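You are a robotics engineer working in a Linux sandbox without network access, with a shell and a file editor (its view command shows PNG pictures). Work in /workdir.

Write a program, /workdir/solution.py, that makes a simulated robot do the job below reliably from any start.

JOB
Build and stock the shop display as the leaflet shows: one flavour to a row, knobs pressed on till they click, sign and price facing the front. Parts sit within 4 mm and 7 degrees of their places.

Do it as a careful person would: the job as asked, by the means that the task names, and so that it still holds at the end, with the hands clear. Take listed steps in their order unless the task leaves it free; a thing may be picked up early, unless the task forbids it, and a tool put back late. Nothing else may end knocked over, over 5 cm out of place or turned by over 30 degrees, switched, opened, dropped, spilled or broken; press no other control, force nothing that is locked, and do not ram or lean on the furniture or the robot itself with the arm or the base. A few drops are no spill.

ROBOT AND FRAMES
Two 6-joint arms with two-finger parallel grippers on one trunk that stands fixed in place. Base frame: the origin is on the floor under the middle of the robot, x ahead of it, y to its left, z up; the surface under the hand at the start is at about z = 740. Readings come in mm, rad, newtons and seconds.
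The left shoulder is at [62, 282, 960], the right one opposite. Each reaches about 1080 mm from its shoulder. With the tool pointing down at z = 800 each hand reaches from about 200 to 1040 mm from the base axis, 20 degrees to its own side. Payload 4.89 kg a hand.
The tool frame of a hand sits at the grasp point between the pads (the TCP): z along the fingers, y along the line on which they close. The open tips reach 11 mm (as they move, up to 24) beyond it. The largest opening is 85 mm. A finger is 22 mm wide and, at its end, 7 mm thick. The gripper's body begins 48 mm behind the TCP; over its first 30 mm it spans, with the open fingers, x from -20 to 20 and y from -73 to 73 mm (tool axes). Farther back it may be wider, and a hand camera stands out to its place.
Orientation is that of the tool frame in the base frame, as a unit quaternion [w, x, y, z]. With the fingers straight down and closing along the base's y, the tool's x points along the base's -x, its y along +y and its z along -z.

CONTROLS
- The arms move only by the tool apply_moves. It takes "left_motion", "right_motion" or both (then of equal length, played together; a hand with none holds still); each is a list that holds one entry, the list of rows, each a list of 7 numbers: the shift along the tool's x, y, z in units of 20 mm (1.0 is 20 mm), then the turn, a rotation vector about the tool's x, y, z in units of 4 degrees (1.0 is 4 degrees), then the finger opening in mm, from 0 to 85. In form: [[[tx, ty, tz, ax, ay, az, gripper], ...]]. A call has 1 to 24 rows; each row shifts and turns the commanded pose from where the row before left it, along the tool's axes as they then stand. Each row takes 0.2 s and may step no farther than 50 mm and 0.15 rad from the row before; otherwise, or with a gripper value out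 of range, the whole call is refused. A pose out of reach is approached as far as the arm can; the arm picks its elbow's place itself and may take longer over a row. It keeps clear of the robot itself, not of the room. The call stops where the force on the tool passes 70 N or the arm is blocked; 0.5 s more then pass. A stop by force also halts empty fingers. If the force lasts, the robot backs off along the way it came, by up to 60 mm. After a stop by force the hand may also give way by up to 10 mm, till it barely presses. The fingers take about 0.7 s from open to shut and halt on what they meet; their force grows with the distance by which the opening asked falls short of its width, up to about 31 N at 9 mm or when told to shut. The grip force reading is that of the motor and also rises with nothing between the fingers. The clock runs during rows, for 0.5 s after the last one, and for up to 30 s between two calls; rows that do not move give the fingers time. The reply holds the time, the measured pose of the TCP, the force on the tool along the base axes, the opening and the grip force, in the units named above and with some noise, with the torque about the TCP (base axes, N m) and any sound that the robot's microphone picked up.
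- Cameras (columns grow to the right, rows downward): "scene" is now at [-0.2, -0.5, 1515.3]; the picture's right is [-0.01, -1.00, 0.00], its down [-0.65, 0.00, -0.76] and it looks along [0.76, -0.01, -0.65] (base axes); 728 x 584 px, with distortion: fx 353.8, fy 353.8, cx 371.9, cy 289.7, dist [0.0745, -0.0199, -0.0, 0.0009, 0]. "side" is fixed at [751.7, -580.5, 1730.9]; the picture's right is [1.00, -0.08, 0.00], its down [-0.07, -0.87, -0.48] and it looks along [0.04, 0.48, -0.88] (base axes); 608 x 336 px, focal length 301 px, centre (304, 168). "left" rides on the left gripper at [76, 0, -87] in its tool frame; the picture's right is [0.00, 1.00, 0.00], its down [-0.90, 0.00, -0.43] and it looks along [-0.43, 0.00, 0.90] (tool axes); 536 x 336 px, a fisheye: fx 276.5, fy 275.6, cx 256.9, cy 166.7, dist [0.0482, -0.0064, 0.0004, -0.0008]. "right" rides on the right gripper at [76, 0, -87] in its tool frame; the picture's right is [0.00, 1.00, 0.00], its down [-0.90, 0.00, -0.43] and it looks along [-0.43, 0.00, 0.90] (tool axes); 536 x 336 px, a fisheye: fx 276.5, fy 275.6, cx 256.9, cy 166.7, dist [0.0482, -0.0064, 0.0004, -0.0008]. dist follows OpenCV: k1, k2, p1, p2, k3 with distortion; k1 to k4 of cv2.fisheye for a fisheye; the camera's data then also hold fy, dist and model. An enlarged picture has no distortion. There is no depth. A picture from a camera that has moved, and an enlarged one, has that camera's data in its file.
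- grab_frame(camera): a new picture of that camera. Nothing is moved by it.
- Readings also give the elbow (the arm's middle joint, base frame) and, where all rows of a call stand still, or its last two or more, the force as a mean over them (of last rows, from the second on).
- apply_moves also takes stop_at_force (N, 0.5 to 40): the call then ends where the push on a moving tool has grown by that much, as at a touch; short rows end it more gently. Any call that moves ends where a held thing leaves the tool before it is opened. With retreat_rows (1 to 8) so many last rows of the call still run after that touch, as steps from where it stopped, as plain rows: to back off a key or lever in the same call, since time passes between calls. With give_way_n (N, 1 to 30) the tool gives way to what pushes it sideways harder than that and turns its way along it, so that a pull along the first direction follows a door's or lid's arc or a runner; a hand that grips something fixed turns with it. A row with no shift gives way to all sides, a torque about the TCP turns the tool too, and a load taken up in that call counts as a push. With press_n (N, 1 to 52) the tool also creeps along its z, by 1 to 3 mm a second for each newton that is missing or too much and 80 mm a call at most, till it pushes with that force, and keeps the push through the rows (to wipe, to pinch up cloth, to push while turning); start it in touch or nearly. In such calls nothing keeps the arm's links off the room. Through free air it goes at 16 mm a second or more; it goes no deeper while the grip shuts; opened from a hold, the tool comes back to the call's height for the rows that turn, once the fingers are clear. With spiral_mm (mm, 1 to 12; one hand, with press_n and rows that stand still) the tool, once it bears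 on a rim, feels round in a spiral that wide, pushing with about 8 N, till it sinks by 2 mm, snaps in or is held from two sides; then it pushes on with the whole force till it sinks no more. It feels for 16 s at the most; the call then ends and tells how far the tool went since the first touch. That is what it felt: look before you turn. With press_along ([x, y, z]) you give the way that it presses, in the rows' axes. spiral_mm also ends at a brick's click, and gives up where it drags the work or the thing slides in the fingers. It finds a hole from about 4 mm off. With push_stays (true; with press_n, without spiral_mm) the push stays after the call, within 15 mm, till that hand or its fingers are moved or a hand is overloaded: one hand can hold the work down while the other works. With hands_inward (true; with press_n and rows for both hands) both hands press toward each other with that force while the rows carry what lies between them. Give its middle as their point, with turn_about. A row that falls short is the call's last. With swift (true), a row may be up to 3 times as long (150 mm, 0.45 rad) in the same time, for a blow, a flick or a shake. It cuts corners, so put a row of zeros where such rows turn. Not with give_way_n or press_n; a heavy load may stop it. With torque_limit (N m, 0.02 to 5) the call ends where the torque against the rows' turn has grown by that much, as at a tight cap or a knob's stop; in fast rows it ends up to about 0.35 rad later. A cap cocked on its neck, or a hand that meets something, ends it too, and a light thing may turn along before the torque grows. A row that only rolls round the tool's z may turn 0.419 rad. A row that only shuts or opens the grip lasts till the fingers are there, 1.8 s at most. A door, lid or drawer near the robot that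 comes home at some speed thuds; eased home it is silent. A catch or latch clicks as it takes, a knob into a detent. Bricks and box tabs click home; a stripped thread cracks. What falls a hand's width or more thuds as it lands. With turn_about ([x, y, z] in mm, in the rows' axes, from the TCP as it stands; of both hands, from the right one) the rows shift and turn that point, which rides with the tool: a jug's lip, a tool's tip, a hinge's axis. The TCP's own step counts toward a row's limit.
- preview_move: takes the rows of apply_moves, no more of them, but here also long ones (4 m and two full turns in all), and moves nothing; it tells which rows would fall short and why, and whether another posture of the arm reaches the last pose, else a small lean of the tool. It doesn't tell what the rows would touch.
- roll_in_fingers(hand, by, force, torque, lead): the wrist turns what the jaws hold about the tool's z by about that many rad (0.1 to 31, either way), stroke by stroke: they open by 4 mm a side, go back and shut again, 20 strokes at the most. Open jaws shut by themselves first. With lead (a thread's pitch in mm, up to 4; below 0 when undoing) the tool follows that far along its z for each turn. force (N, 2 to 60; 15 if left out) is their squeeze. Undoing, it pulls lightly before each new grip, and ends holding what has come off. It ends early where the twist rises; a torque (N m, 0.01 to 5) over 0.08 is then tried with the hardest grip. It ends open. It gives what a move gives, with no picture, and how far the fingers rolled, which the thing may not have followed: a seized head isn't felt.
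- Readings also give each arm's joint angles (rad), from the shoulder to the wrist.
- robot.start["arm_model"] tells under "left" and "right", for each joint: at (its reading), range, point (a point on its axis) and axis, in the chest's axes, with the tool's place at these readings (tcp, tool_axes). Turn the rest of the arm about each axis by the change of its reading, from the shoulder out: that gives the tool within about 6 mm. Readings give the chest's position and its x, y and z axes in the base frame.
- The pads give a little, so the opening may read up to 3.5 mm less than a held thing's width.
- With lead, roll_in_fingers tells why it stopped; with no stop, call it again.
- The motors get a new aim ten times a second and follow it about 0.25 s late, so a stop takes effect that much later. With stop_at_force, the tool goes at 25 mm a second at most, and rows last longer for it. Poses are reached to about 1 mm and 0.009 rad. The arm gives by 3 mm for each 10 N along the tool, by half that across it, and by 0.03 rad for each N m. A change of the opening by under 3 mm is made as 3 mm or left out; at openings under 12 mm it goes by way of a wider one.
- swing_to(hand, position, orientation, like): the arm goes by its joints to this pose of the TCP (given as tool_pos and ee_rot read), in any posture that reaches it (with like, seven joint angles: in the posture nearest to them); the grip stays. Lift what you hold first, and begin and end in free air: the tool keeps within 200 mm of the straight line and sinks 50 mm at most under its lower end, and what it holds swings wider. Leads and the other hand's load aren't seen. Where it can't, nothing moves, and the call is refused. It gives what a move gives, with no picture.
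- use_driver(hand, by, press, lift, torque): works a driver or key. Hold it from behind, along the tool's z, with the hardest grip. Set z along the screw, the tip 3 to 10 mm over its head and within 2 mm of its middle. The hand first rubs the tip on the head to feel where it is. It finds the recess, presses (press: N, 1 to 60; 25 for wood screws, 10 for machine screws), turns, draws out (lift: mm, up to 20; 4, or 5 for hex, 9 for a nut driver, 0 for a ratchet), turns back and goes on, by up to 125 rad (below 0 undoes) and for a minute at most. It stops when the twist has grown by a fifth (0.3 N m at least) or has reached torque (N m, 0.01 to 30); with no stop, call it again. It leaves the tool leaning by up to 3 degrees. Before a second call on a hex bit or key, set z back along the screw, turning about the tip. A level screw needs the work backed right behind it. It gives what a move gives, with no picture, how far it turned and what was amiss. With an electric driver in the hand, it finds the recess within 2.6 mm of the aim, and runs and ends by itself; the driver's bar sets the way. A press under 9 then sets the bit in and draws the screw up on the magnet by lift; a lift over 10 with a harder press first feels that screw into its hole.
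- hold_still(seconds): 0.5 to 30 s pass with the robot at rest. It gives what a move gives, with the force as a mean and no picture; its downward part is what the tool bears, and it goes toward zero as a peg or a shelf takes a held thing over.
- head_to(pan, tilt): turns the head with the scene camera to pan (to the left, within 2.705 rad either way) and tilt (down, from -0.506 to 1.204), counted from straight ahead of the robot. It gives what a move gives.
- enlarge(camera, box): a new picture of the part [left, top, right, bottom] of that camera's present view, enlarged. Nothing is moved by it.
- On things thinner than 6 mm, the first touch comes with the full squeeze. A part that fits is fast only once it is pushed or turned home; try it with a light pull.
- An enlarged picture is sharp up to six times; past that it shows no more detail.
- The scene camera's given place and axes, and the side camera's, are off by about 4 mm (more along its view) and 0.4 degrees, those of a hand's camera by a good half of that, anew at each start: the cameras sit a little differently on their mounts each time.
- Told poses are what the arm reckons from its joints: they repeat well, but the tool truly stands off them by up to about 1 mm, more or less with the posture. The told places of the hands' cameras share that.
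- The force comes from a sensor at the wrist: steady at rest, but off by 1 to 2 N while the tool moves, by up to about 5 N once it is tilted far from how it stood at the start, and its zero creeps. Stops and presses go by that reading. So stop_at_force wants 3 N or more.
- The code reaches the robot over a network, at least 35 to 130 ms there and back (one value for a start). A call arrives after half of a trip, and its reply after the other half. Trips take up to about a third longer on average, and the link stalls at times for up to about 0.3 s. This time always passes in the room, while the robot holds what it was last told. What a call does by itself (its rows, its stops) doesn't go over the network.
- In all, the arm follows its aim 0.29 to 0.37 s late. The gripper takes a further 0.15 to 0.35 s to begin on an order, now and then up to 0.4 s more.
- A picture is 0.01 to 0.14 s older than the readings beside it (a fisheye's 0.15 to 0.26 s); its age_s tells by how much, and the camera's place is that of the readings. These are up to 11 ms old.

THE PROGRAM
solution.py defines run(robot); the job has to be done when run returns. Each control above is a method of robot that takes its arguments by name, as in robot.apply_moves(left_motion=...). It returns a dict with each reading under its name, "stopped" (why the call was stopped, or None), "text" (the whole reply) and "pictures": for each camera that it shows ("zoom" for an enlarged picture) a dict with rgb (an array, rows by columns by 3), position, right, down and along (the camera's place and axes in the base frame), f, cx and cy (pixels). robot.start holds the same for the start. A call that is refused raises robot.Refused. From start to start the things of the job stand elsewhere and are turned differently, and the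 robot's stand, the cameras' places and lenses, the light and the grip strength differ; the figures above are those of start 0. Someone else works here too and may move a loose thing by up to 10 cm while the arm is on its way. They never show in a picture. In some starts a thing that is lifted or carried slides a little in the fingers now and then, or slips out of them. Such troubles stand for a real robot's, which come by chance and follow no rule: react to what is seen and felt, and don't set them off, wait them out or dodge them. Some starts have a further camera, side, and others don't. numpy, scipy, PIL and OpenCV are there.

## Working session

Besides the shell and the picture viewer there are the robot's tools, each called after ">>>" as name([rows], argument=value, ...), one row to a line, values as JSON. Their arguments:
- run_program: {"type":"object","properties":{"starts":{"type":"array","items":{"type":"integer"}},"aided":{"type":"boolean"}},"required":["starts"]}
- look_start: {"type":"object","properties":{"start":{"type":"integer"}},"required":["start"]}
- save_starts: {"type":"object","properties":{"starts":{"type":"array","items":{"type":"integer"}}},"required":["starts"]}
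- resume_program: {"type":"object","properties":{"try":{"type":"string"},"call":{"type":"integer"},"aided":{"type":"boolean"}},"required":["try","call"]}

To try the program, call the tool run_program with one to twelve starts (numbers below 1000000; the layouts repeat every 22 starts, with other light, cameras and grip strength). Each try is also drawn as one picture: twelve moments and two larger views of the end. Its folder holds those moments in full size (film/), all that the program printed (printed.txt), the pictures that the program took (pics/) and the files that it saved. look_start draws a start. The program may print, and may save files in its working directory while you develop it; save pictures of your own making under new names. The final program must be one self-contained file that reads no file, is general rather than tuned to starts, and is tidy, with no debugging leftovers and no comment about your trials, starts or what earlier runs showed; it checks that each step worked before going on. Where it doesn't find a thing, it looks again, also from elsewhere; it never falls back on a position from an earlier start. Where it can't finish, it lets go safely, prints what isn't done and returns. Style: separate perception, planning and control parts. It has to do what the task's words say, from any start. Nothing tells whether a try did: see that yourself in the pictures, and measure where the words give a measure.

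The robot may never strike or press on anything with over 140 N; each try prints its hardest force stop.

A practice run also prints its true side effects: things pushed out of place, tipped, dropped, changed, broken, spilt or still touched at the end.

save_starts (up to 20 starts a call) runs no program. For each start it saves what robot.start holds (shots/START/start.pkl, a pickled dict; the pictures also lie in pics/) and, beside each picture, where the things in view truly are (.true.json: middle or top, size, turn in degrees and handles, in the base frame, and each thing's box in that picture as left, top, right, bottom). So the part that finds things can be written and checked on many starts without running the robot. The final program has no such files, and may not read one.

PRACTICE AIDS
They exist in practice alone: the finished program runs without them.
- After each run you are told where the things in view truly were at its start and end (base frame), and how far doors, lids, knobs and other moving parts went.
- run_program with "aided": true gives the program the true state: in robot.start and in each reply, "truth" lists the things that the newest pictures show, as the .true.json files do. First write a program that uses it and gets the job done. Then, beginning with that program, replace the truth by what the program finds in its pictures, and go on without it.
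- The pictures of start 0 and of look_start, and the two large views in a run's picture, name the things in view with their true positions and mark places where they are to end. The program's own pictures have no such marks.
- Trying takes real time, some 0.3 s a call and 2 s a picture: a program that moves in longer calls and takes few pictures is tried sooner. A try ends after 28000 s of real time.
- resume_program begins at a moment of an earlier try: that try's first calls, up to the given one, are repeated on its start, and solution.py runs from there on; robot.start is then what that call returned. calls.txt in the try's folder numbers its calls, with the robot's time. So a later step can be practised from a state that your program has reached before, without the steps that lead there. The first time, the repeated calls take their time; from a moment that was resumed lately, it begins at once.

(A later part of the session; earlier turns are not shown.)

```bash
cd /workdir && cat dev.py lg.py sv.py; ls; ls exp; ls runs* | head -50
```

```text
import glob,os,time,sys
for f in sorted(glob.glob('/workdir/src/[a-e]*.py')): exec(compile(open(f).read(),f,'exec'))
def note(*a): pass
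def snapshot(v): pass
def delta(*a): return 0
from lib0 import load,truth,views,show
NAMES={'display base':BASE,'short post':SHORT_POST,'display shelf':SHELF,'tall post':TALL_POST,'header sign':SIGN,'price block':PRICE,'spiral cracker tub':BROWN_TUB,'macaroni tub':RED_TUB,'cheese stick tub':YELLOW_TUB}
def mkview(v,start):
    p=v['pic']; R=Rotation.from_matrix(np.c_[p['right'],p['down'],p['along']]).as_matrix()
    w=View(v['cam'],p['rgb'],make_pose(p['position'],R),p['f'],(p['cx'],p['cy']))
    w.blockers=[s for n,(P,g) in v['tools'].items() for s in Kinematics(n,start).outline(P,g)]
    return w
def true_things(s):
    return [Thing(NAMES[t['name']],flat_pose(*t['centre'][:2],TABLE,t['yaw']*DEG)) for t in truth(s) if t['name'] in NAMES]
def draw(view,things,img=None):
    img=view.rgb.copy() if img is None else img
    for t in things:
        for s in t.solids():
            h=cv2.convexHull((view.project(s.corners())*8).astype(np.int32)); cv2.polylines(img,[h],True,(255,0,255),1,cv2.LINE_AA,3)
        a=view.project(transform(t.pose,[[0,0,t.kind.size[2]],[0,-25,t.kind.size[2]]]))
        if t.kind.period>4: cv2.line(img,*[tuple(int(q) for q in b) for b in a],(0,255,0),2)
    return img
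def disc(c,r): return np.asarray(c)[:2]+r*ring(8)[:,:2]
def draw_edges(view,things,allthings=None,reach=1.5,k=2):
    img=cv2.resize(view.rgb,None,fx=k,fy=k,interpolation=cv2.INTER_CUBIC)
    for t in things:
        R=measure_edges(view,t,opaque_solids(allthings or things,t),reach)
        for r in R:
            p=((view.project(r[:3])+.5)*k-.5)*8; ok=abs(r[6])<3*np.hypot(.4*r[7],.12)
            cv2.circle(img,(int(p[0]),int(p[1])),9,(255,255,255) if r[8]<.2 else (0,255,0) if ok else (255,0,255),-1,cv2.LINE_AA,3)
    return img
def calibrated(s):
    st=load(s); L=views(s); V=[mkview(v,st) for v in L]
    w=stitch(V[:3]); w.blockers=V[0].blockers; tab=find_table(w)
    B=[v for v,l in zip(V,L) if l['tag']=='base']; O=[v for v,l in zip(V,L) if l['tag']=='over']
    T=true_things(s); b=[t for t in T if t.kind is BASE][0]
    flat=(20,20,.01,1e-4,1e-4,.2)
    m=Matcher(w,BASE,w.outline(w.blockers,10)).search(disc(b.pose[:2,3],40))
    b0=Thing(BASE,m.pose); fit_edges([w],[Unknown([b0],b0.pose,flat)],[b0],6)
    w.pose=b.pose@inverse(b0.pose)@w.pose; told={v.camera:v.pose for v in B}; hand=(2.5,2.5,3,.005,.005,.005)
    fit_edges(B+[w],[Unknown([b],b.pose,flat)],[b],10,dict(left=hand,right=hand,scene=(20,20,20,.02,.02,.02)))
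    new={v.camera:v.pose for v in B}
    for v in O: v.pose=v.pose@inverse(told[v.camera])@new[v.camera]
    return T,w,B,O,tab
def regress(kind,rows):
    R=np.vstack(rows); R=R[(R[:,8]>.5)&(np.abs(R[:,6])<2)]; parts=list(kind.solids)+list(kind.hollows)
    for i,p in enumerate(parts):
        r=R[R[:,9]==i]
        if len(r)<20: continue
        q=r[:,:3]-p.pose[:3,3]; n=r[:,3:6]; hollow=i>=len(kind.solids)
        top=q[:,2]>p.half[2]-max(p.fillets)-.3; bot=q[:,2]<-p.half[2]+max(p.fillets)+.3
        if p.round: A=np.c_[n[:,:2],dot(n[:,:2],unit(q[:,:2])),n[:,2]*top,n[:,2]*bot]; lab='dx dy dr top bot'
        else: A=np.c_[n[:,:2],n[:,:2]*np.sign(q[:,:2])*(np.abs(q[:,:2])>p.half[:2]-1),n[:,2]*top,n[:,2]*bot]; lab='dx dy hx hy top bot'
        w=np.ones(len(r))
        for _ in range(8):
            x=np.linalg.solve(A.T@(A*w[:,None])+.3*np.eye(A.shape[1]),A.T@(w*r[:,6])); e=r[:,6]-A@x; w=1/(1+(e/.25)**2)
        print(kind.name,i,p.pose[:2,3],len(r),' '.join('%s %.2f'%z for z in zip(lab.split(),x)),'mad %.2f'%np.median(np.abs(e)))
def local_rows(view,t,T,reach=2):
    R=measure_edges(view,t,opaque_solids(T,t),reach); R[:,:3]=transform(inverse(t.pose),R[:,:3]); R[:,3:6]=R[:,3:6]@t.pose[:3,:3]; return R
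import pickle
KINDS={k.name:k for k in KIT}
def run_dir(r,s=None):
    return sorted(glob.glob('/workdir/runs/%03d_start%s'%(r,'*' if s is None else s)))[0]
def snaps(r,s=None):
    out={}
    with open(run_dir(r,s)+'/snaps.pkl','rb') as f:
        while True:
            try: d=pickle.load(f)
            except EOFError: break
            out[d['n']]=d
    return out
_K={}
def snap_view(d):
    if not _K:
        st=load(0)
        for n in('left','right'): _K[n]=Kinematics(n,st)
    v=View(d['camera'],cv2.imdecode(d['jpg'],1)[...,::-1].copy(),d['pose'],d['f'],d['c']); v.tone=d['tone']
    v.blockers=[s for n,P,g in d['arms'] for s in _K[n].outline(P,min(g,85))]
    return v
def snap_world(d):
    W=World(); W.table=d['table']; W.things=[Thing(KINDS[n],p) for n,p in d['things']]
    W.held=None if d['held'] is None else W.things[d['held']]
    for p,i in zip(W.places,d['fitted']): p.thing=None if i is None else W.things[i]
    return W
def snaps_upto(r,s,last):
    out={}
    with open(run_dir(r,s)+'/snaps.pkl','rb') as f:
        while True:
            try: d=pickle.load(f)
            except EOFError: break
            if d['n']>last: break
            out[d['n']]=d
    return out
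def crop(S,n,kind,m=None,k=3,half=None):
    v=snap_view(S[n]); W=snap_world(S[m or n]); t=min((t for t in W.things if t.kind is kind),key=lambda t:length(t.middle()-v.eye))
    e=draw_edges(v,[t],W.things,1.5,k); p=(v.project(t.middle())*k).astype(int); r=int(k*(half or .75*kind.size.max())*v.focal/length(t.middle()-v.eye))
    return np.clip(e[max(p[1]-r,0):p[1]+r,max(p[0]-r,0):p[0]+r]*1.5,0,255).astype(np.uint8)
# lg.py RUN START [pattern]: compact log
import sys,re,glob
d=glob.glob('/workdir/runs/%03d_start%s'%(int(sys.argv[1]),sys.argv[2]))[0]
L=[l for l in open(d+'/log.txt').read().splitlines() if l[:1].isdigit()]
if len(sys.argv)>4:
    a,b=float(sys.argv[3]),float(sys.argv[4]); L=[l for l in L if a<=float(l.split()[0])<=b and (' found ' not in l or a>60)]
else:
    pat=sys.argv[3] if len(sys.argv)>3 else 'TROUBLE|plan|insert|spiral|press|seated|REPLY|gone|base goal'
    L=[l for l in L if re.search(pat,l)]
print('\n'.join(l[:int(__import__("os").environ.get("W",150))] for l in L))
# sv.py RUN START n[:m][e|r] ...   picture n with the things as known at picture m (default n); e: edges, r: raw
import os; os.path.exists("/workdir/pics/m.png") and os.remove("/workdir/pics/m.png")
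from dev import *
r,s=int(sys.argv[1]),sys.argv[2]; S=snaps_upto(r,s,3000); ims=[]; H=int(os.environ.get('H',500)); C=int(os.environ.get('C',3))
for a in sys.argv[3:]:
    mode=a[-1] if a[-1] in 'er' else ''; a=a.rstrip('er').split(':'); v=snap_view(S[int(a[0])]); W=snap_world(S[int(a[-1])])
    vis=[t for t in W.things if (t.middle()-v.eye)@v.pose[:3,2]>30 and t.kind is not LEAFLET]
    im=v.rgb.copy() if mode=='r' else draw_edges(v,vis,W.things) if mode=='e' else draw(v,vis)
    cv2.putText(im,a[0],(5,22),0,.8,(255,255,0),2); ims.append(im)
show(ims,C,H)
build.py
dev.py
exp
keep_v1.py
lg.py
lib0.py
mkexp.py
mont.py
pics
runs
shots
solution.py
src
start0
sv.py
base.py
gather.py
hand.py
plansim.py
side.py
wtest.py
003_start0
004_start0
005_start0
006_start0
007_start0
008_start1
008_start2
008_start3
008_start4
008_start5
008_start6
008_start7
008_start8
009_start0
009_start1
009_start10
009_start2
009_start3
009_start4
009_start5
009_start6
009_start7
009_start8
009_start9
010_start0
011_start0
012_start0
013_start0
014_start0
015_start0
015_start1
015_start2
015_start3
016_start3
```

View /workdir/start0/pics/000_scene.png

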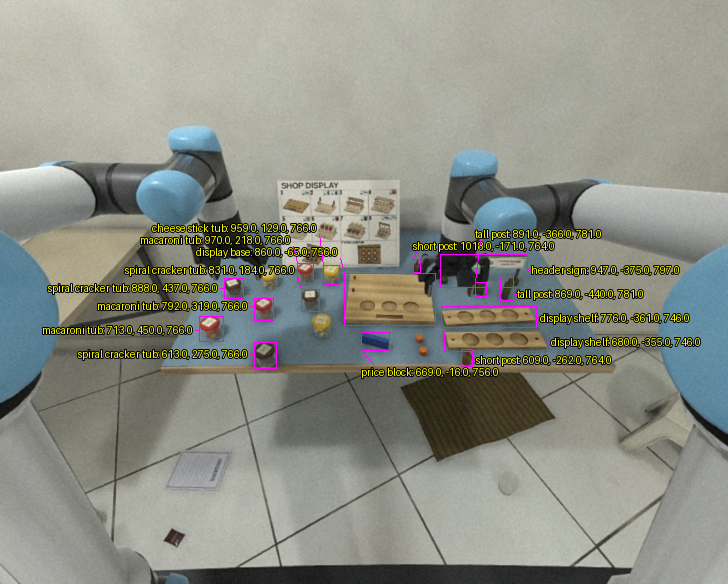

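```bash
cd /workdir && ls runs/015_start2 runs/015_start2/film; W=170 python3 lg.py 15 2 | head -120
```

```text
runs/015_start2:
calls.txt
film
film.png
log.txt
moves.txt
pics
printed.txt
snaps.pkl
solution.py

runs/015_start2/film:
00_0s.png
01_49s.png
02_104s.png
03_151s.png
04_216s.png
05_300s.png
06_470s.png
07_644s.png
08_798s.png
09_934s.png
10_1154s.png
11_1340s.png
49 base goal [730.2 -134.3] -89.85
88 base goal [730.2 -134.3] -89.85
124 base goal [730.2 -134.3] -89.85
153 base goal [730.2 -134.3] -89.85
179 plan left tall post True right 1.10 [20.1 0.0 0.0]
214 insert left tall post True 0.38 [-0.4 0.4 0.9]
219 seated left tall post 0.26 0.05 [0.0 0.2 -0.0]
219 plan right tall post True right 1.10 [0.0 0.0 -0.0]
247 insert right tall post False -0.07 [-1.2 0.5 4.5]
251 seated right tall post 5.47 0.67 [0.1 2.2 -4.8]
251 TROUBLE the right tall post doesn't sit right
251 plan right tall post True right 1.10 [0.1 0.0 -0.1]
282 insert right tall post False -1.96 [3.1 0.5 2.7]
287 seated right tall post 5.52 0.58 [-0.2 2.1 -4.9]
287 TROUBLE the right tall post doesn't sit right
292 plan right tall post True right 1.10 [0.1 0.0 -0.1]
325 insert right tall post True 8.98 [0.5 0.6 -0.1]
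333 insert right tall post True 8.62 [-0.1 0.1 -0.6]
340 insert right tall post False -1.44 [2.6 1.0 0.6]
344 seated right tall post 4.86 0.43 [-0.2 1.9 -4.3]
344 TROUBLE the right tall post doesn't sit right
350 plan right tall post True right 1.10 [0.1 0.0 -0.2]
382 insert right tall post False -1.53 [3.3 0.9 3.9]
387 seated right tall post 4.84 0.28 [-0.1 2.2 -4.2]
387 TROUBLE the right tall post doesn't sit right
392 plan right tall post True right 1.10 [0.1 0.0 -0.2]
425 insert right tall post True 8.73 [0.1 0.4 0.5]
428 insert right tall post True 8.59 [0.3 0.7 0.3]
437 insert right tall post True 8.00 [0.4 1.0 0.3]
443 insert right tall post True 8.47 [2.0 0.5 0.2]
446 insert right tall post True 8.67 [0.7 0.3 0.4]
448 TROUBLE the right tall post doesn't go in
470 plan right tall post True right 1.10 [0.1 0.1 -0.2]
500 insert right tall post True 0.25 [-0.6 0.6 0.4]
504 seated right tall post 0.51 0.05 [0.2 0.4 -0.2]
504 plan left short post True right 2.18 [40.1 0.2 -0.1]
532 insert left short post False -0.82 [-1.0 0.2 3.0]
537 seated left short post 0.32 0.14 [0.3 0.0 0.0]
537 plan right short post True right 5.68 [80.1 0.1 -32.0]
588 insert right short post True 0.34 [-0.5 -1.3 1.4]
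592 seated right short post 0.35 0.28 [-0.4 -0.1 -0.0]
592 plan middle shelf True right 1.62 [90.0 0.1 0.1]
640 insert middle shelf True -0.05 [-0.7 0.5 -0.2]
644 seated middle shelf 0.36 0.13 [0.1 0.4 0.0]
644 plan top shelf True right 1.81 [90.1 0.1 0.0]
681 insert top shelf True -0.06 [-0.7 0.5 0.1]
685 seated top shelf 1.07 0.07 [0.2 1.1 -0.1]
685 plan left knob True right 2.52 [20.1 0.1 -0.0]
719 insert left knob True 9.26 [-0.7 0.9 0.3]
726 insert left knob True 9.88 [-0.2 0.6 -0.2]
744 REPLY None {'the right tool went since the first touch': [-0.4, -0.2, -1.3]}
744 spiral 0.39
746 REPLY None {'heard': 'snap'}
746 press True -3.90 [-2.9 -2.5 31.3]
751 seated left knob 0.24 0.04 [-0.1 0.2 0.1]
751 plan right knob True right 2.37 [10.1 0.0 0.1]
786 insert right knob True 1.70 [-0.7 0.3 1.1]
788 REPLY None {'heard': 'snap'}
788 press True -4.30 [-6.2 -1.2 32.4]
793 seated right knob 0.80 0.03 [-0.2 0.8 0.1]
793 plan right yellow tub True right 1.25 [10.2 0.1 0.1]
822 insert right yellow tub True -0.13 [-1.2 0.3 0.2]
826 seated right yellow tub 0.92 0.12 [-0.1 1.0 -0.0]
826 plan middle yellow tub True right 1.17 [50.2 0.0 0.1]
856 insert middle yellow tub True 0.42 [-0.9 0.3 0.0]
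861 seated middle yellow tub 1.52 0.05 [-0.4 1.5 0.0]
861 plan left yellow tub True left 1.23 [-49.9 0.2 8.0]
901 insert left yellow tub False -1.73 [0.6 -1.6 2.3]
906 seated left yellow tub 1.76 0.05 [-1.1 1.4 -0.1]
906 plan right red tub True left 1.65 [-19.6 0.1 16.1]
936 insert right red tub False -0.51 [-0.4 -0.1 3.9]
941 seated right red tub 0.12 0.06 [0.0 -0.0 -0.1]
941 plan middle red tub True left 2.26 [-39.4 0.1 0.1]
972 insert middle red tub True -0.14 [0.1 -0.5 1.4]
976 seated middle red tub 0.38 0.11 [0.4 0.2 -0.0]
976 plan left red tub True left 1.92 [-39.3 0.1 0.1]
1008 insert left red tub True -0.37 [0.1 -0.9 2.0]
1013 seated left red tub 0.61 0.06 [0.5 -0.3 -0.1]
1013 plan right brown tub True right 1.10 [10.2 -0.0 0.1]
1049 insert right brown tub True 0.46 [-1.0 0.9 0.5]
1053 seated right brown tub 0.11 0.03 [0.0 0.1 -0.0]
1053 plan middle brown tub True left 2.84 [-30.0 0.1 16.1]
1093 insert middle brown tub False -0.24 [-0.4 -0.2 3.4]
1098 seated middle brown tub 0.65 0.11 [-0.3 -0.6 -0.1]
1098 plan left brown tub True left 2.41 [30.3 -0.1 8.1]
1131 insert left brown tub True 0.50 [-0.5 -0.4 1.0]
1135 seated left brown tub 0.78 0.08 [-0.0 0.7 0.0]
1135 plan price block True right 3.83 [90.3 -0.2 0.0]
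1181 insert price block True 4.13 [-0.5 0.8 -0.2]
1188 insert price block True 3.73 [-0.7 1.2 0.7]
1196 insert price block True 3.65 [-0.9 0.8 0.5]
1204 insert price block True 3.48 [-0.4 0.9 0.9]
1214 insert price block True 3.58 [0.5 1.1 0.7]
1215 TROUBLE the price block doesn't go in
1232 plan price block True right 4.01 [90.1 -0.1 0.0]
1263 insert price block True 0.31 [-0.6 0.8 0.3]
1267 seated price block 0.41 0.12 [-0.3 -0.2 -0.2]
1267 plan header sign True right 2.20 [-89.9 0.1 8.0]
1310 insert header sign False -0.39 [-0.6 0.3 2.9]
1314 seated header sign 1.55 0.36 [0.0 1.4 -0.4]
1340 seated left tall post 1.07 0.10 [0.4 0.9 -0.2]
1340 seated right tall post 0.87 0.16 [-0.7 0.4 -0.4]
1340 seated middle shelf 0.50 0.61 [0.4 0.3 0.0]
1340 seated top shelf 1.27 0.25 [0.1 1.3 0.2]
1340 seated left knob 0.45 0.07 [-0.4 0.0 -0.1]
1340 seated right knob 0.90 0.06 [0.1 0.9 0.0]
1340 seated right yellow tub 1.00 0.07 [0.1 1.0 -0.4]
1340 seated middle yellow tub 1.79 0.01 [-0.3 1.7 -0.4]
1340 seated left yellow tub 2.20 0.06 [-1.3 1.7 -0.5]
1340 seated right red tub 0.56 0.16 [0.4 0.3 -0.2]
1340 seated middle red tub 0.72 0.14 [0.6 0.5 -0.2]
1340 seated left red tub 0.34 0.08 [0.0 -0.0 -0.3]
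1340 seated right brown tub 0.39 0.02 [-0.0 0.3 -0.2]
1340 seated middle brown tub 0.52 0.14 [-0.4 -0.2 -0.3]
1340 seated left brown tub 1.04 0.09 [-0.2 1.0 -0.1]
1340 seated price block 0.16 0.13 [0.1 -0.1 -0.1]
1340 seated header sign 1.38 0.40 [-0.4 1.1 -0.4]
```

```bash
cd /workdir && W=170 python3 lg.py 15 2 219 290; W=170 python3 lg.py 15 2 1135 1216
```

```text
219 pic 106 right
219 display [-0.1 0.0 -0.0] 1.00 112
219   fit tall post 0.87 136 [0.0 0.2 -0.0 -0.0 -0.0 0.0]
219   fit tall post 0.86 136 [-0.0 0.3 -0.3 -0.1 -0.1 0.0]
219 seated left tall post 0.26 0.05 [0.0 0.2 -0.0]
219 plan right tall post True right 1.10 [0.0 0.0 -0.0]
224 pic 108 right
224 settle 0 [-0.0 -0.1 0.8]
228 pic 110 right
230 settle 1 [-0.4 -0.3 0.1]
231 gripped tall post 23.90 [-0.6 0.4 0.1]
237 pic 115 right
237 display [-0.3 -0.4 -0.0] 1.00 158
237   fit tall post 0.92 78 [0.5 0.7 -0.6 -0.0 0.4 0.0]
242 settle 1 [0.2 0.4 -0.2]
242 pic 119 right
242 display [-0.1 -0.0 -0.0] 1.00 95
242   fit tall post 0.90 79 [0.5 0.7 -0.4 -0.0 0.6 0.0]
242   fit tall post 0.88 80 [1.4 0.7 -1.6 -0.0 1.2 0.0]
243 settle 1 [0.1 0.4 0.0]
247 insert right tall post False -0.07 [-1.2 0.5 4.5]
251 pic 124 right
251 display [0.0 0.2 -0.0] 1.00 138
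251   fit tall post 0.84 136 [0.2 0.0 -0.1 -0.0 0.0 -0.0]
251   fit tall post 0.92 116 [0.1 2.2 -4.8 -0.7 0.0 0.0]
251 seated right tall post 5.47 0.67 [0.1 2.2 -4.8]
251 TROUBLE the right tall post doesn't sit right
251 plan right tall post True right 1.10 [0.1 0.0 -0.1]
254 pic 126 right
254 settle 0 [-0.1 0.4 0.5]
258 pic 128 right
259 settle 1 [0.0 -0.0 0.0]
261 gripped tall post 23.90 [-0.1 0.1 0.0]
264 pic 133 right
264 display [0.1 -0.2 -0.0] 1.00 159
264   fit tall post 0.88 84 [-0.8 0.8 1.5 -0.4 0.4 0.0]
264   fit tall post 0.92 84 [-1.6 0.8 2.6 -0.4 0.3 0.0]
274 settle 4 [-0.8 0.5 -0.5]
274 pic 141 right
274 display [0.0 0.0 -0.0] 1.00 90
274   fit tall post 0.79 92 [-0.8 0.9 1.4 -0.3 0.5 -0.0]
274   fit tall post 0.87 87 [-1.7 0.9 2.7 -0.4 0.4 -0.0]
274   fit tall post 0.52 90 [-0.9 0.7 -4.1 -0.4 -3.8 -0.0]
279 settle 4 [0.4 0.6 -0.3]
282 insert right tall post False -1.96 [3.1 0.5 2.7]
287 pic 149 right
287 display [-0.1 -0.1 -0.0] 1.00 132
287   fit tall post 0.81 136 [-0.1 0.1 -0.3 -0.0 0.1 -0.0]
287   fit tall post 0.90 116 [-0.2 2.1 -4.9 -0.6 0.1 -0.0]
287   fit tall post 0.89 118 [-0.2 2.0 -4.5 -0.5 0.1 -0.0]
287 seated right tall post 5.52 0.58 [-0.2 2.1 -4.9]
287 TROUBLE the right tall post doesn't sit right
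1135 pic 634 left
1135 display [0.1 -0.3 0.0] 0.86 1007
1135   fit brown tub 0.97 154 [-0.0 0.7 0.0 -0.1 -0.0 0.0]
1135 seated left brown tub 0.78 0.08 [-0.0 0.7 0.0]
1135 plan price block True right 3.83 [90.3 -0.2 0.0]
1148 pic 638 right
1149 settle 0 [-0.4 -0.2 0.1]
1153 pic 641 right
1154 settle 1 [0.7 0.1 0.2]
1156 gripped price block 14.00 [-0.3 -0.7 -0.0]
1166 pic 647 right
1166 display [-1.8 -0.4 -0.0] 0.88 840
1166   fit price block 0.95 57 [1.3 -0.2 0.5 0.0 0.2 0.1]
1174 settle 3 [-0.4 -0.5 0.1]
1174 pic 653 right
1174 display [0.3 -0.2 0.0] 0.85 397
1174   fit price block 0.77 57 [0.9 -0.3 0.3 -0.1 -0.4 0.2]
1174   fit price block 0.83 72 [0.4 -0.3 3.6 -0.2 1.7 0.1]
1174   fit price block 0.72 64 [-0.1 -0.4 -3.8 -0.0 -4.7 0.4]
1174   fit price block 0.83 72 [0.2 -0.3 3.9 -0.2 1.7 0.1]
1176 settle 1 [0.2 -0.1 -0.1]
1176 pic 655 right
1176 display [-0.2 -0.1 0.0] 0.89 377
1176   fit price block 0.76 72 [-0.3 0.2 -0.2 -0.1 0.2 -0.2]
1176   fit price block 0.77 74 [0.2 0.2 -1.0 -0.2 0.4 -0.2]
1176   fit price block 0.82 74 [0.3 0.2 -1.1 -0.1 0.4 -0.1]
1176   fit price block 0.80 74 [-0.1 0.2 -0.6 -0.2 0.3 -0.2]
1179 settle 2 [0.1 -0.2 -0.2]
1181 insert price block True 4.13 [-0.5 0.8 -0.2]
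1182 pic 660 right
1182 display [0.1 -0.2 0.0] 0.90 365
1182   fit price block 0.53 73 [-0.6 -0.3 -0.3 -0.0 -0.1 0.5]
1182   fit price block 0.59 59 [0.3 -0.1 -0.4 0.0 -2.5 0.2]
1182   fit price block 0.62 63 [0.5 -0.3 -2.0 0.0 -0.7 0.5]
1182   fit price block 0.57 69 [0.1 -0.0 0.1 0.0 -2.9 0.1]
1182   fit price block 0.58 50 [1.1 0.1 -1.2 -0.1 -3.6 -0.1]
1182   fit price block 0.57 49 [1.9 0.3 -1.6 0.0 -5.4 -0.4]
1182   fit price block 0.56 52 [0.6 -0.1 -1.0 -0.0 -2.5 0.2]
1186 settle 3 [0.5 -0.1 0.3]
1188 insert price block True 3.73 [-0.7 1.2 0.7]
1190 pic 666 right
1190 display [0.1 -0.0 0.0] 0.88 362
1190   fit price block 0.53 74 [-1.0 -0.4 -0.4 0.0 -0.2 0.7]
1190   fit price block 0.55 65 [0.3 0.3 -1.2 -0.0 -2.6 -0.3]
1190   fit price block 0.52 64 [0.6 0.3 -2.0 0.0 -1.8 -0.2]
1190   fit price block 0.58 66 [0.0 0.3 -0.5 -0.1 -3.0 -0.3]
1190   fit price block 0.58 50 [1.2 0.2 -1.7 -0.0 -5.0 -0.2]
1190   fit price block 0.56 48 [1.5 0.2 -1.9 0.0 -5.6 -0.2]
1190   fit price block 0.52 52 [0.9 0.1 -1.4 -0.2 -4.0 -0.1]
1194 settle 3 [0.2 0.5 0.2]
1196 insert price block True 3.65 [-0.9 0.8 0.5]
1197 pic 672 right
1197 display [-0.0 -0.1 0.0] 0.90 368
1197   fit price block 0.51 74 [-1.0 -0.4 -0.4 -0.0 -0.2 0.6]
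1197   fit price block 0.56 61 [0.3 -0.0 -1.2 -0.0 -3.2 0.2]
1197   fit price block 0.58 65 [0.5 -0.3 -2.5 0.0 -1.1 0.6]
1197   fit price block 0.55 67 [0.0 -0.0 -0.7 -0.0 -3.3 0.1]
1197   fit price block 0.57 51 [0.7 0.1 -1.4 -0.1 -4.5 -0.1]
1197   fit price block 0.58 48 [1.2 0.2 -1.8 -0.0 -5.6 -0.2]
1197   fit price block 0.63 46 [0.7 0.1 -1.6 -0.2 -3.9 -0.1]
1202 settle 4 [0.1 -0.5 0.4]
1204 insert price block True 3.48 [-0.4 0.9 0.9]
1206 pic 679 right
1206 display [0.2 0.3 0.0] 0.91 368
1206   fit price block 0.56 86 [-0.7 -0.8 -0.3 -0.0 -0.2 0.6]
1206   fit price block 0.59 61 [0.4 -0.3 -0.6 -0.1 -3.6 -0.1]
1206   fit price block 0.58 57 [0.5 -0.3 -0.9 -0.1 -3.6 -0.0]
1206   fit price block 0.56 68 [0.0 -0.3 -0.1 -0.1 -3.6 -0.1]
1206   fit price block 0.61 49 [1.6 -0.1 -1.4 -0.3 -6.1 -0.5]
1206   fit price block 0.66 47 [2.1 0.1 -1.8 -0.2 -7.7 -0.8]
1206   fit price block 0.61 51 [0.5 -0.3 -0.8 -0.4 -3.8 -0.1]
1212 settle 4 [-0.5 0.2 -0.5]
1214 insert price block True 3.58 [0.5 1.1 0.7]
1215 TROUBLE the price block doesn't go in
```

```bash
cd /workdir && H=530 C=3 python3 sv.py 15 2 124r 119r 141r 647r 653r 660r
```

```text
(no output)
```

View /workdir/pics/m.png

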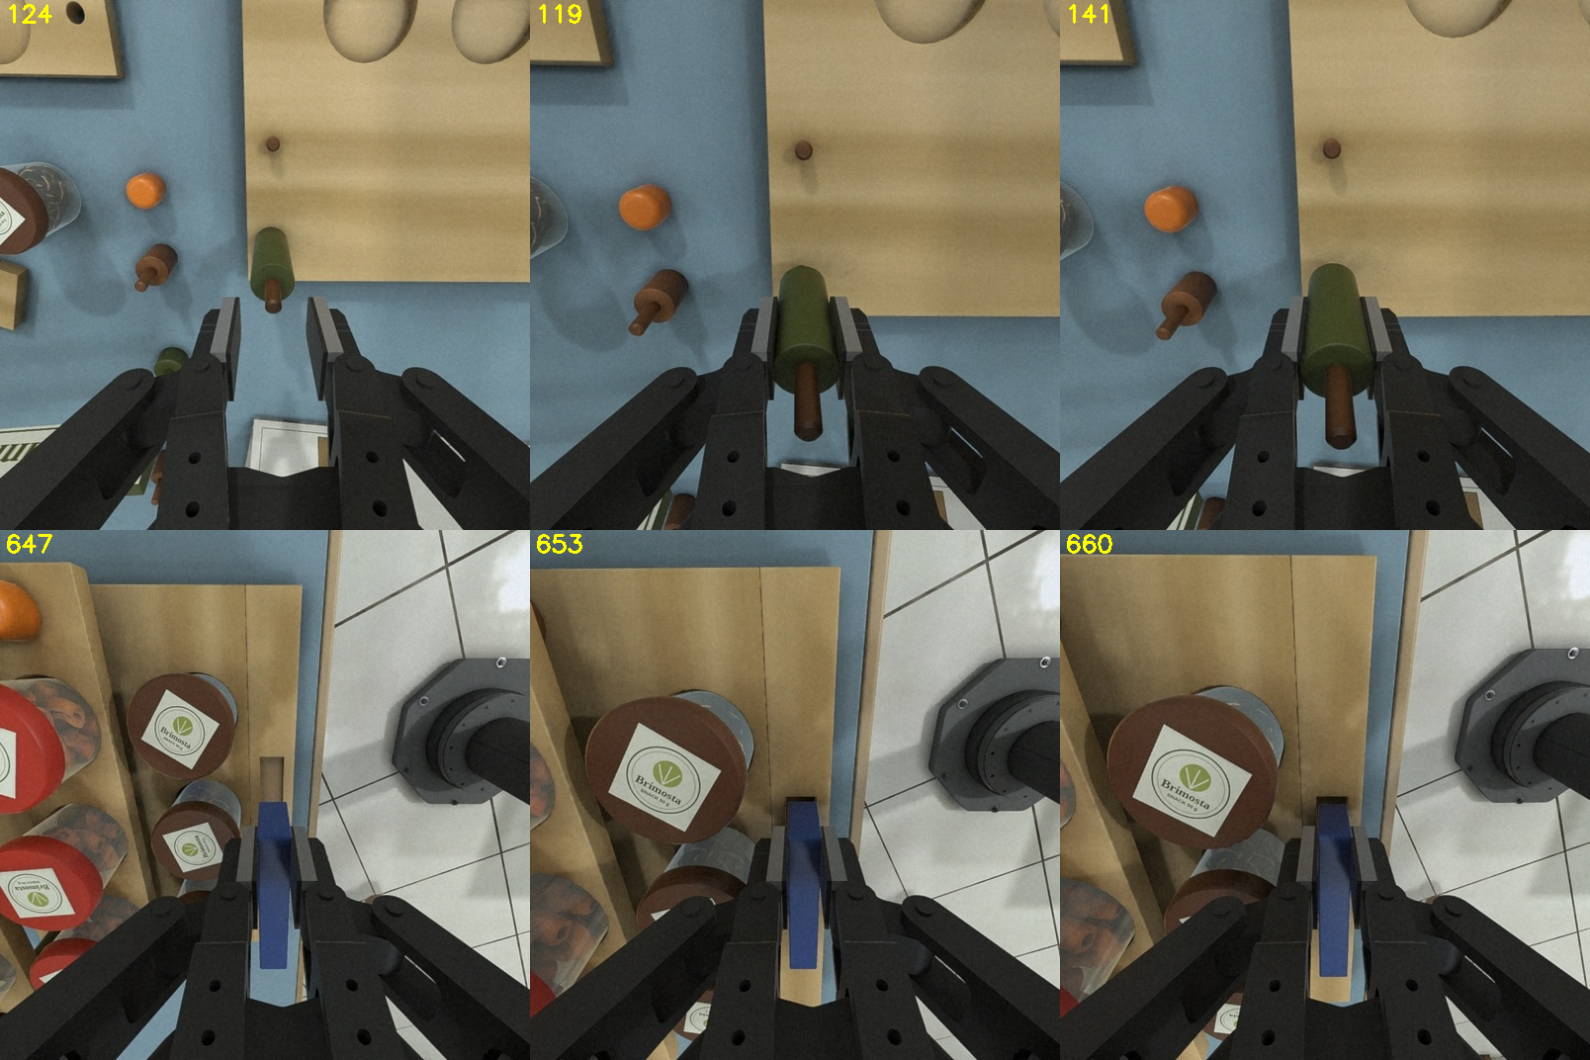

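```bash
cd /workdir && grep -h "REPLY" runs/01[45]_*/log.txt | cut -d' ' -f2- | cut -c1-220 | sort | uniq -c | sort -rn | head -30; head -c 1500 runs/015_start1/printed.txt; grep -n -B6 -A6 "left the\|slipp" runs/015_start1/moves.txt | cut -c1-200 | head -60
```

```text
      5 REPLY None {'heard': 'snap'}
      2 REPLY stopped in row 8 (right hand): the held thing left the tool; the commanded pose is now the measured one {}
      1 REPLY stopped in row 7 (right hand): the held thing left the tool; the commanded pose is now the measured one {}
      1 REPLY None {'the right tool went since the first touch': [0.0, 0.4, -0.3]}
      1 REPLY None {'the right tool went since the first touch': [-0.4, -0.2, -1.3]}
Not done: the red tub slipped in the fingers
42-#61 141.7 r [714.4 -145.0 842.3] [0.1 -0.4 -0.6] gap 43.5 F [0.6 0.2 0.6] T [-0.01, 0.07, 0.0]   
43-#63 145.8 r [840.0 -366.1 855.1] [0.6 -0.1 0.5] gap 36.5 F [-0.3 -0.4 0.1] T [0.04, -0.03, 0.02]   
44-#65 149.9 r [840.0 -366.3 791.8] [0.6 -0.3 0.2] gap 36.5 F [-0.2 0.6 1.2] T [-0.07, -0.01, 0.0] {'stop_at_force': 7.0}  
45-#67 151.5 r [838.8 -366.1 789.8] [-0.1 0.3 0.4] gap 36.5 F [0.7 0.3 0.8] T [-0.05, 0.11, -0.01]   
46-#68 152.7 r [839.9 -367.5 790.0] [0.4 -0.7 0.8] gap 36.5 F [0.3 0.5 0.8] T [-0.07, 0.06, -0.02]   
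47-#69 154.4 r [839.8 -367.4 789.9] [0.3 -0.6 0.7] gap 23.2 F [-0.1 0.9 0.3] T [-0.14, -0.01, -0.02]   
48:#70 156.4 r [839.4 -367.3 854.7] [-0.1 -0.5 0.5] gap 0.0 F [0.2 0.5 -0.4] T [-0.08, 0.02, -0.03]  stopped in row 8 (right hand): the held thing left the tool; the commanded  
49-#71 157.8 r [839.5 -367.3 854.6] [0.1 0.0 -0.1] gap 0.0 F [0.2 0.5 -0.4] T [-0.08, 0.03, -0.02]   
50-#72 159.7 r [839.8 -367.1 880.0] [0.4 0.2 0.3] gap 0.0 F [0.0 0.4 0.2] T [-0.06, 0.01, -0.01]   
51-#73 164.4 r [479.9 -599.7 1051.0] [-0.1 0.3 1.0] gap 0.0 F [0.5 0.5 0.7] T [-0.06, 0.07, 0.01]   
52-#77 172.3 r [839.5 -365.8 854.8] [0.1 0.4 0.2] gap 35.9 F [0.4 0.7 0.2] T [-0.1, 0.05, -0.01]   
53-#79 173.8 r [838.9 -366.7 854.7] [0.2 0.4 0.3] gap 35.9 F [-0.2 0.4 0.2] T [-0.05, -0.01, -0.01]   
54-#80 177.6 r [838.9 -366.9 791.7] [0.2 0.2 0.3] gap 35.9 F [0.3 -0.5 0.2] T [0.07, 0.04, 0.0] {'stop_at_force': 7.0}  
--
926-#1264 2189.7 r [840.2 -513.3 793.2] [0.0 0.0 0.1] gap 58.1 F [0.3 0.2 0.4] T [-0.01, 0.02, -0.01]   
927-#1265 2192.3 r [840.2 -512.8 858.1] [0.0 0.5 0.0] gap 58.1 F [0.3 0.5 -0.6] T [-0.06, 0.01, -0.02]   
928-#1267 2194.8 r [840.3 -512.7 857.0] [0.8 0.7 0.2] gap 64.0 F [0.2 0.2 0.2] T [-0.01, 0.0, -0.02]   
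929-#1269 2199.2 r [839.7 -512.7 794.5] [0.2 0.7 0.7] gap 64.0 F [0.5 0.5 0.9] T [-0.05, 0.05, -0.01] {'stop_at_force': 7.0}  
930-#1271 2200.5 r [839.6 -513.8 791.6] [0.1 0.5 0.5] gap 64.0 F [-0.2 0.6 0.2] T [-0.08, -0.05, -0.02]   
931-#1272 2202.9 r [839.7 -513.8 792.0] [0.2 0.5 0.9] gap 51.6 F [-0.3 0.6 0.6] T [-0.07, -0.06, -0.02]   
932:#1273 2204.7 r [839.3 -513.7 855.9] [-0.2 0.6 -0.2] gap 35.1 F [0.2 -0.3 0.4] T [0.06, 0.01, -0.03]  stopped in row 7 (right hand): the held thing left the tool; the commanded  
933-#1274 2206.9 r [839.2 -513.6 910.4] [-0.1 0.1 0.4] gap 0.0 F [0.1 0.2 0.3] T [-0.01, -0.01, -0.02]   
934-#1275 2208.2 r [839.2 -513.6 910.3] [-0.1 0.1 0.3] gap 0.0 F [0.4 0.3 0.4] T [-0.03, 0.03, -0.02]   
935-#1276 2210.0 r [839.3 -513.7 935.2] [0.0 0.0 0.2] gap 0.0 F [-0.4 0.2 0.1] T [0.0, -0.08, -0.02]   
936-#1277 2214.1 r [479.7 -599.9 1049.5] [-0.3 0.1 -0.5] gap 0.0 F [0.6 0.3 0.6] T [-0.01, 0.05, -0.02]   
937-#1281 2223.1 r [844.3 -494.0 857.0] [0.5 -0.1 0.2] gap 64.0 F [-0.1 0.5 0.5] T [-0.05, -0.04, -0.01]   
938-#1283 2225.0 r [843.2 -494.6 856.9] [0.5 -0.3 0.3] gap 64.0 F [0.9 0.9 0.2] T [-0.12, 0.12, -0.02]   
--
1613-#2196 3804.8 r [840.0 -499.3 792.9] [0.0 0.0 0.0] gap 58.1 F [0.7 1.4 0.2] T [-0.17, 0.08, -0.01]   
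1614-#2197 3807.4 r [840.0 -499.1 857.8] [0.0 0.2 -0.1] gap 58.1 F [0.8 1.1 -1.2] T [-0.15, 0.09, 0.0]   
1615-#2199 3810.9 r [839.9 -499.2 856.9] [0.5 0.2 0.1] gap 64.0 F [1.0 0.9 -0.8] T [-0.11, 0.12, -0.02]   
1616-#2201 3815.4 r [839.5 -499.3 794.3] [0.1 0.1 0.5] gap 64.0 F [0.7 0.8 0.1] T [-0.09, 0.08, -0.01] {'stop_at_force': 7.0}  
1617-#2203 3816.8 r [839.6 -499.1 791.5] [0.5 0.5 0.2] gap 64.0 F [0.9 0.6 -0.7] T [-0.08, 0.12, 0.0]   
1618-#2204 3819.2 r [839.6 -499.1 791.7] [0.5 0.5 0.4] gap 51.6 F [0.7 0.5 -0.8] T [-0.08, 0.09, 0.0]   
1619:#2205 3821.2 r [839.7 -499.0 856.3] [0.6 0.6 -0.0] gap 40.0 F [0.8 0.5 -0.5] T [-0.06, 0.1, -0.02]  stopped in row 8 (right hand): the held thing left the tool; the commanded  
1620-#2206 3823.4 r [839.3 -498.8 910.0] [-0.4 0.2 0.0] gap 0.0 F [0.6 0.9 -0.8] T [-0.12, 0.07, -0.03]   
1621-#2207 3824.7 r [839.4 -498.9 909.9] [-0.3 0.1 -0.1] gap 0.0 F [0.7 0.8 -0.9] T [-0.1, 0.08, -0.02]   
1622-#2208 3826.5 r [839.2 -499.0 934.9] [-0.5 0.0 -0.1] gap 0.0 F [0.6 0.9 -0.7] T [-0.12, 0.07, -0.03]   
1623-#2209 3830.7 r [479.4 -599.6 1050.5] [-0.6 0.4 0.5] gap 0.0 F [0.6 0.7 -0.5] T [-0.08, 0.06, -0.01]   
1624-#2213 3840.1 r [831.6 -597.0 1002.9] [-0.9 0.4 0.3] gap 63.7 F [-1.4 1.6 -1.8] T [0.13, -0.14, -0.22]   
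1625-#2214 3842.2 r [831.9 -597.2 836.5] [-0.6 0.2 -0.3] gap 63.7 F [-1.4 2.3 -0.9] T [-0.02, -0.13, -0.22]   
--
2633-#3584 6132.3 r [825.1 -542.0 791.3] [-1.0 -0.2 0.2] gap 64.0 F [1.0 0.0 0.0] T [0.01, 0.12, 0.02]   
2634-#3585 6133.4 r [825.8 -541.4 792.1] [-0.6 -0.0 0.6] gap 64.0 F [1.7 0.2 0.1] T [-0.02, 0.23, 0.01]   
2635-#3586 6135.4 r [825.9 -541.4 792.5] [-0.5 -0.0 1.0] gap 51.6 F [1.6 -0.1 2.6] T [0.04, 0.23, 0.02]   
2636-#3587 6137.7 r [825.6 -541.3 856.8] [-0.8 0.1 0.3] gap 51.6 F [1.2 0.2 -0.8] T [-0.02, 0.15, 0.01]   
2637-#3588 6139.1 r [825.5 -541.3 857.1] [-0.7 0.0 0.3] gap 51.6 F [1.9 0.2 -1.1] T [-0.02, 0.25, 0.01]   
2638-#3590 6140.4 r [826.5 -541.7 847.7] [-0.8 -0.5 0.5] gap 51.6 F [1.4 0.5 -0.5] T [-0.05, 0.18, 0.03]   
2639:#3591 6141.7 r [827.0 -541.8 829.6] [-0.3 -0.6 29.4] gap 23.2 F [1.9 -0.2 -0.2] T [0.05, 0.24, 0.03] {'stop_at_force': 8.0} stopped in row 4 (right hand): the held thing left the tool; the comman
2640-#3592 6144.3 r [826.7 -541.7 910.2] [-0.3 0.1 0.2] gap 0.0 F [1.2 0.5 -0.4] T [-0.05, 0.15, 0.01]   
2641-#3593 6145.6 r [826.7 -541.7 910.1] [-0.3 0.1 0.1] gap 0.0 F [1.2 0.5 -0.5] T [-0.05, 0.16, 0.02]   
2642-#3594 6147.4 r [827.0 -541.4 935.1] [0.0 0.4 0.1] gap 0.0 F [1.6 0.2 -0.8] T [-0.02, 0.22, 0.02]   
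2643-#3595 6151.4 r [480.4 -599.4 1050.1] [0.4 0.6 0.1] gap 0.0 F [1.8 0.8 -0.3] T [-0.1, 0.24, 0.01]   
2644-#3599 6160.5 r [876.8 -443.4 914.2] [-0.4 0.0 0.2] gap 63.7 F [1.5 -2.0 -0.4] T [0.09, 0.12, -0.18]   
2645-#3600 6162.3 r [876.7 -443.2 839.9] [-0.5 0.2 0.3] gap 63.7 F [1.2 -1.1 0.1] T [0.04, 0.09, -0.12]   
```

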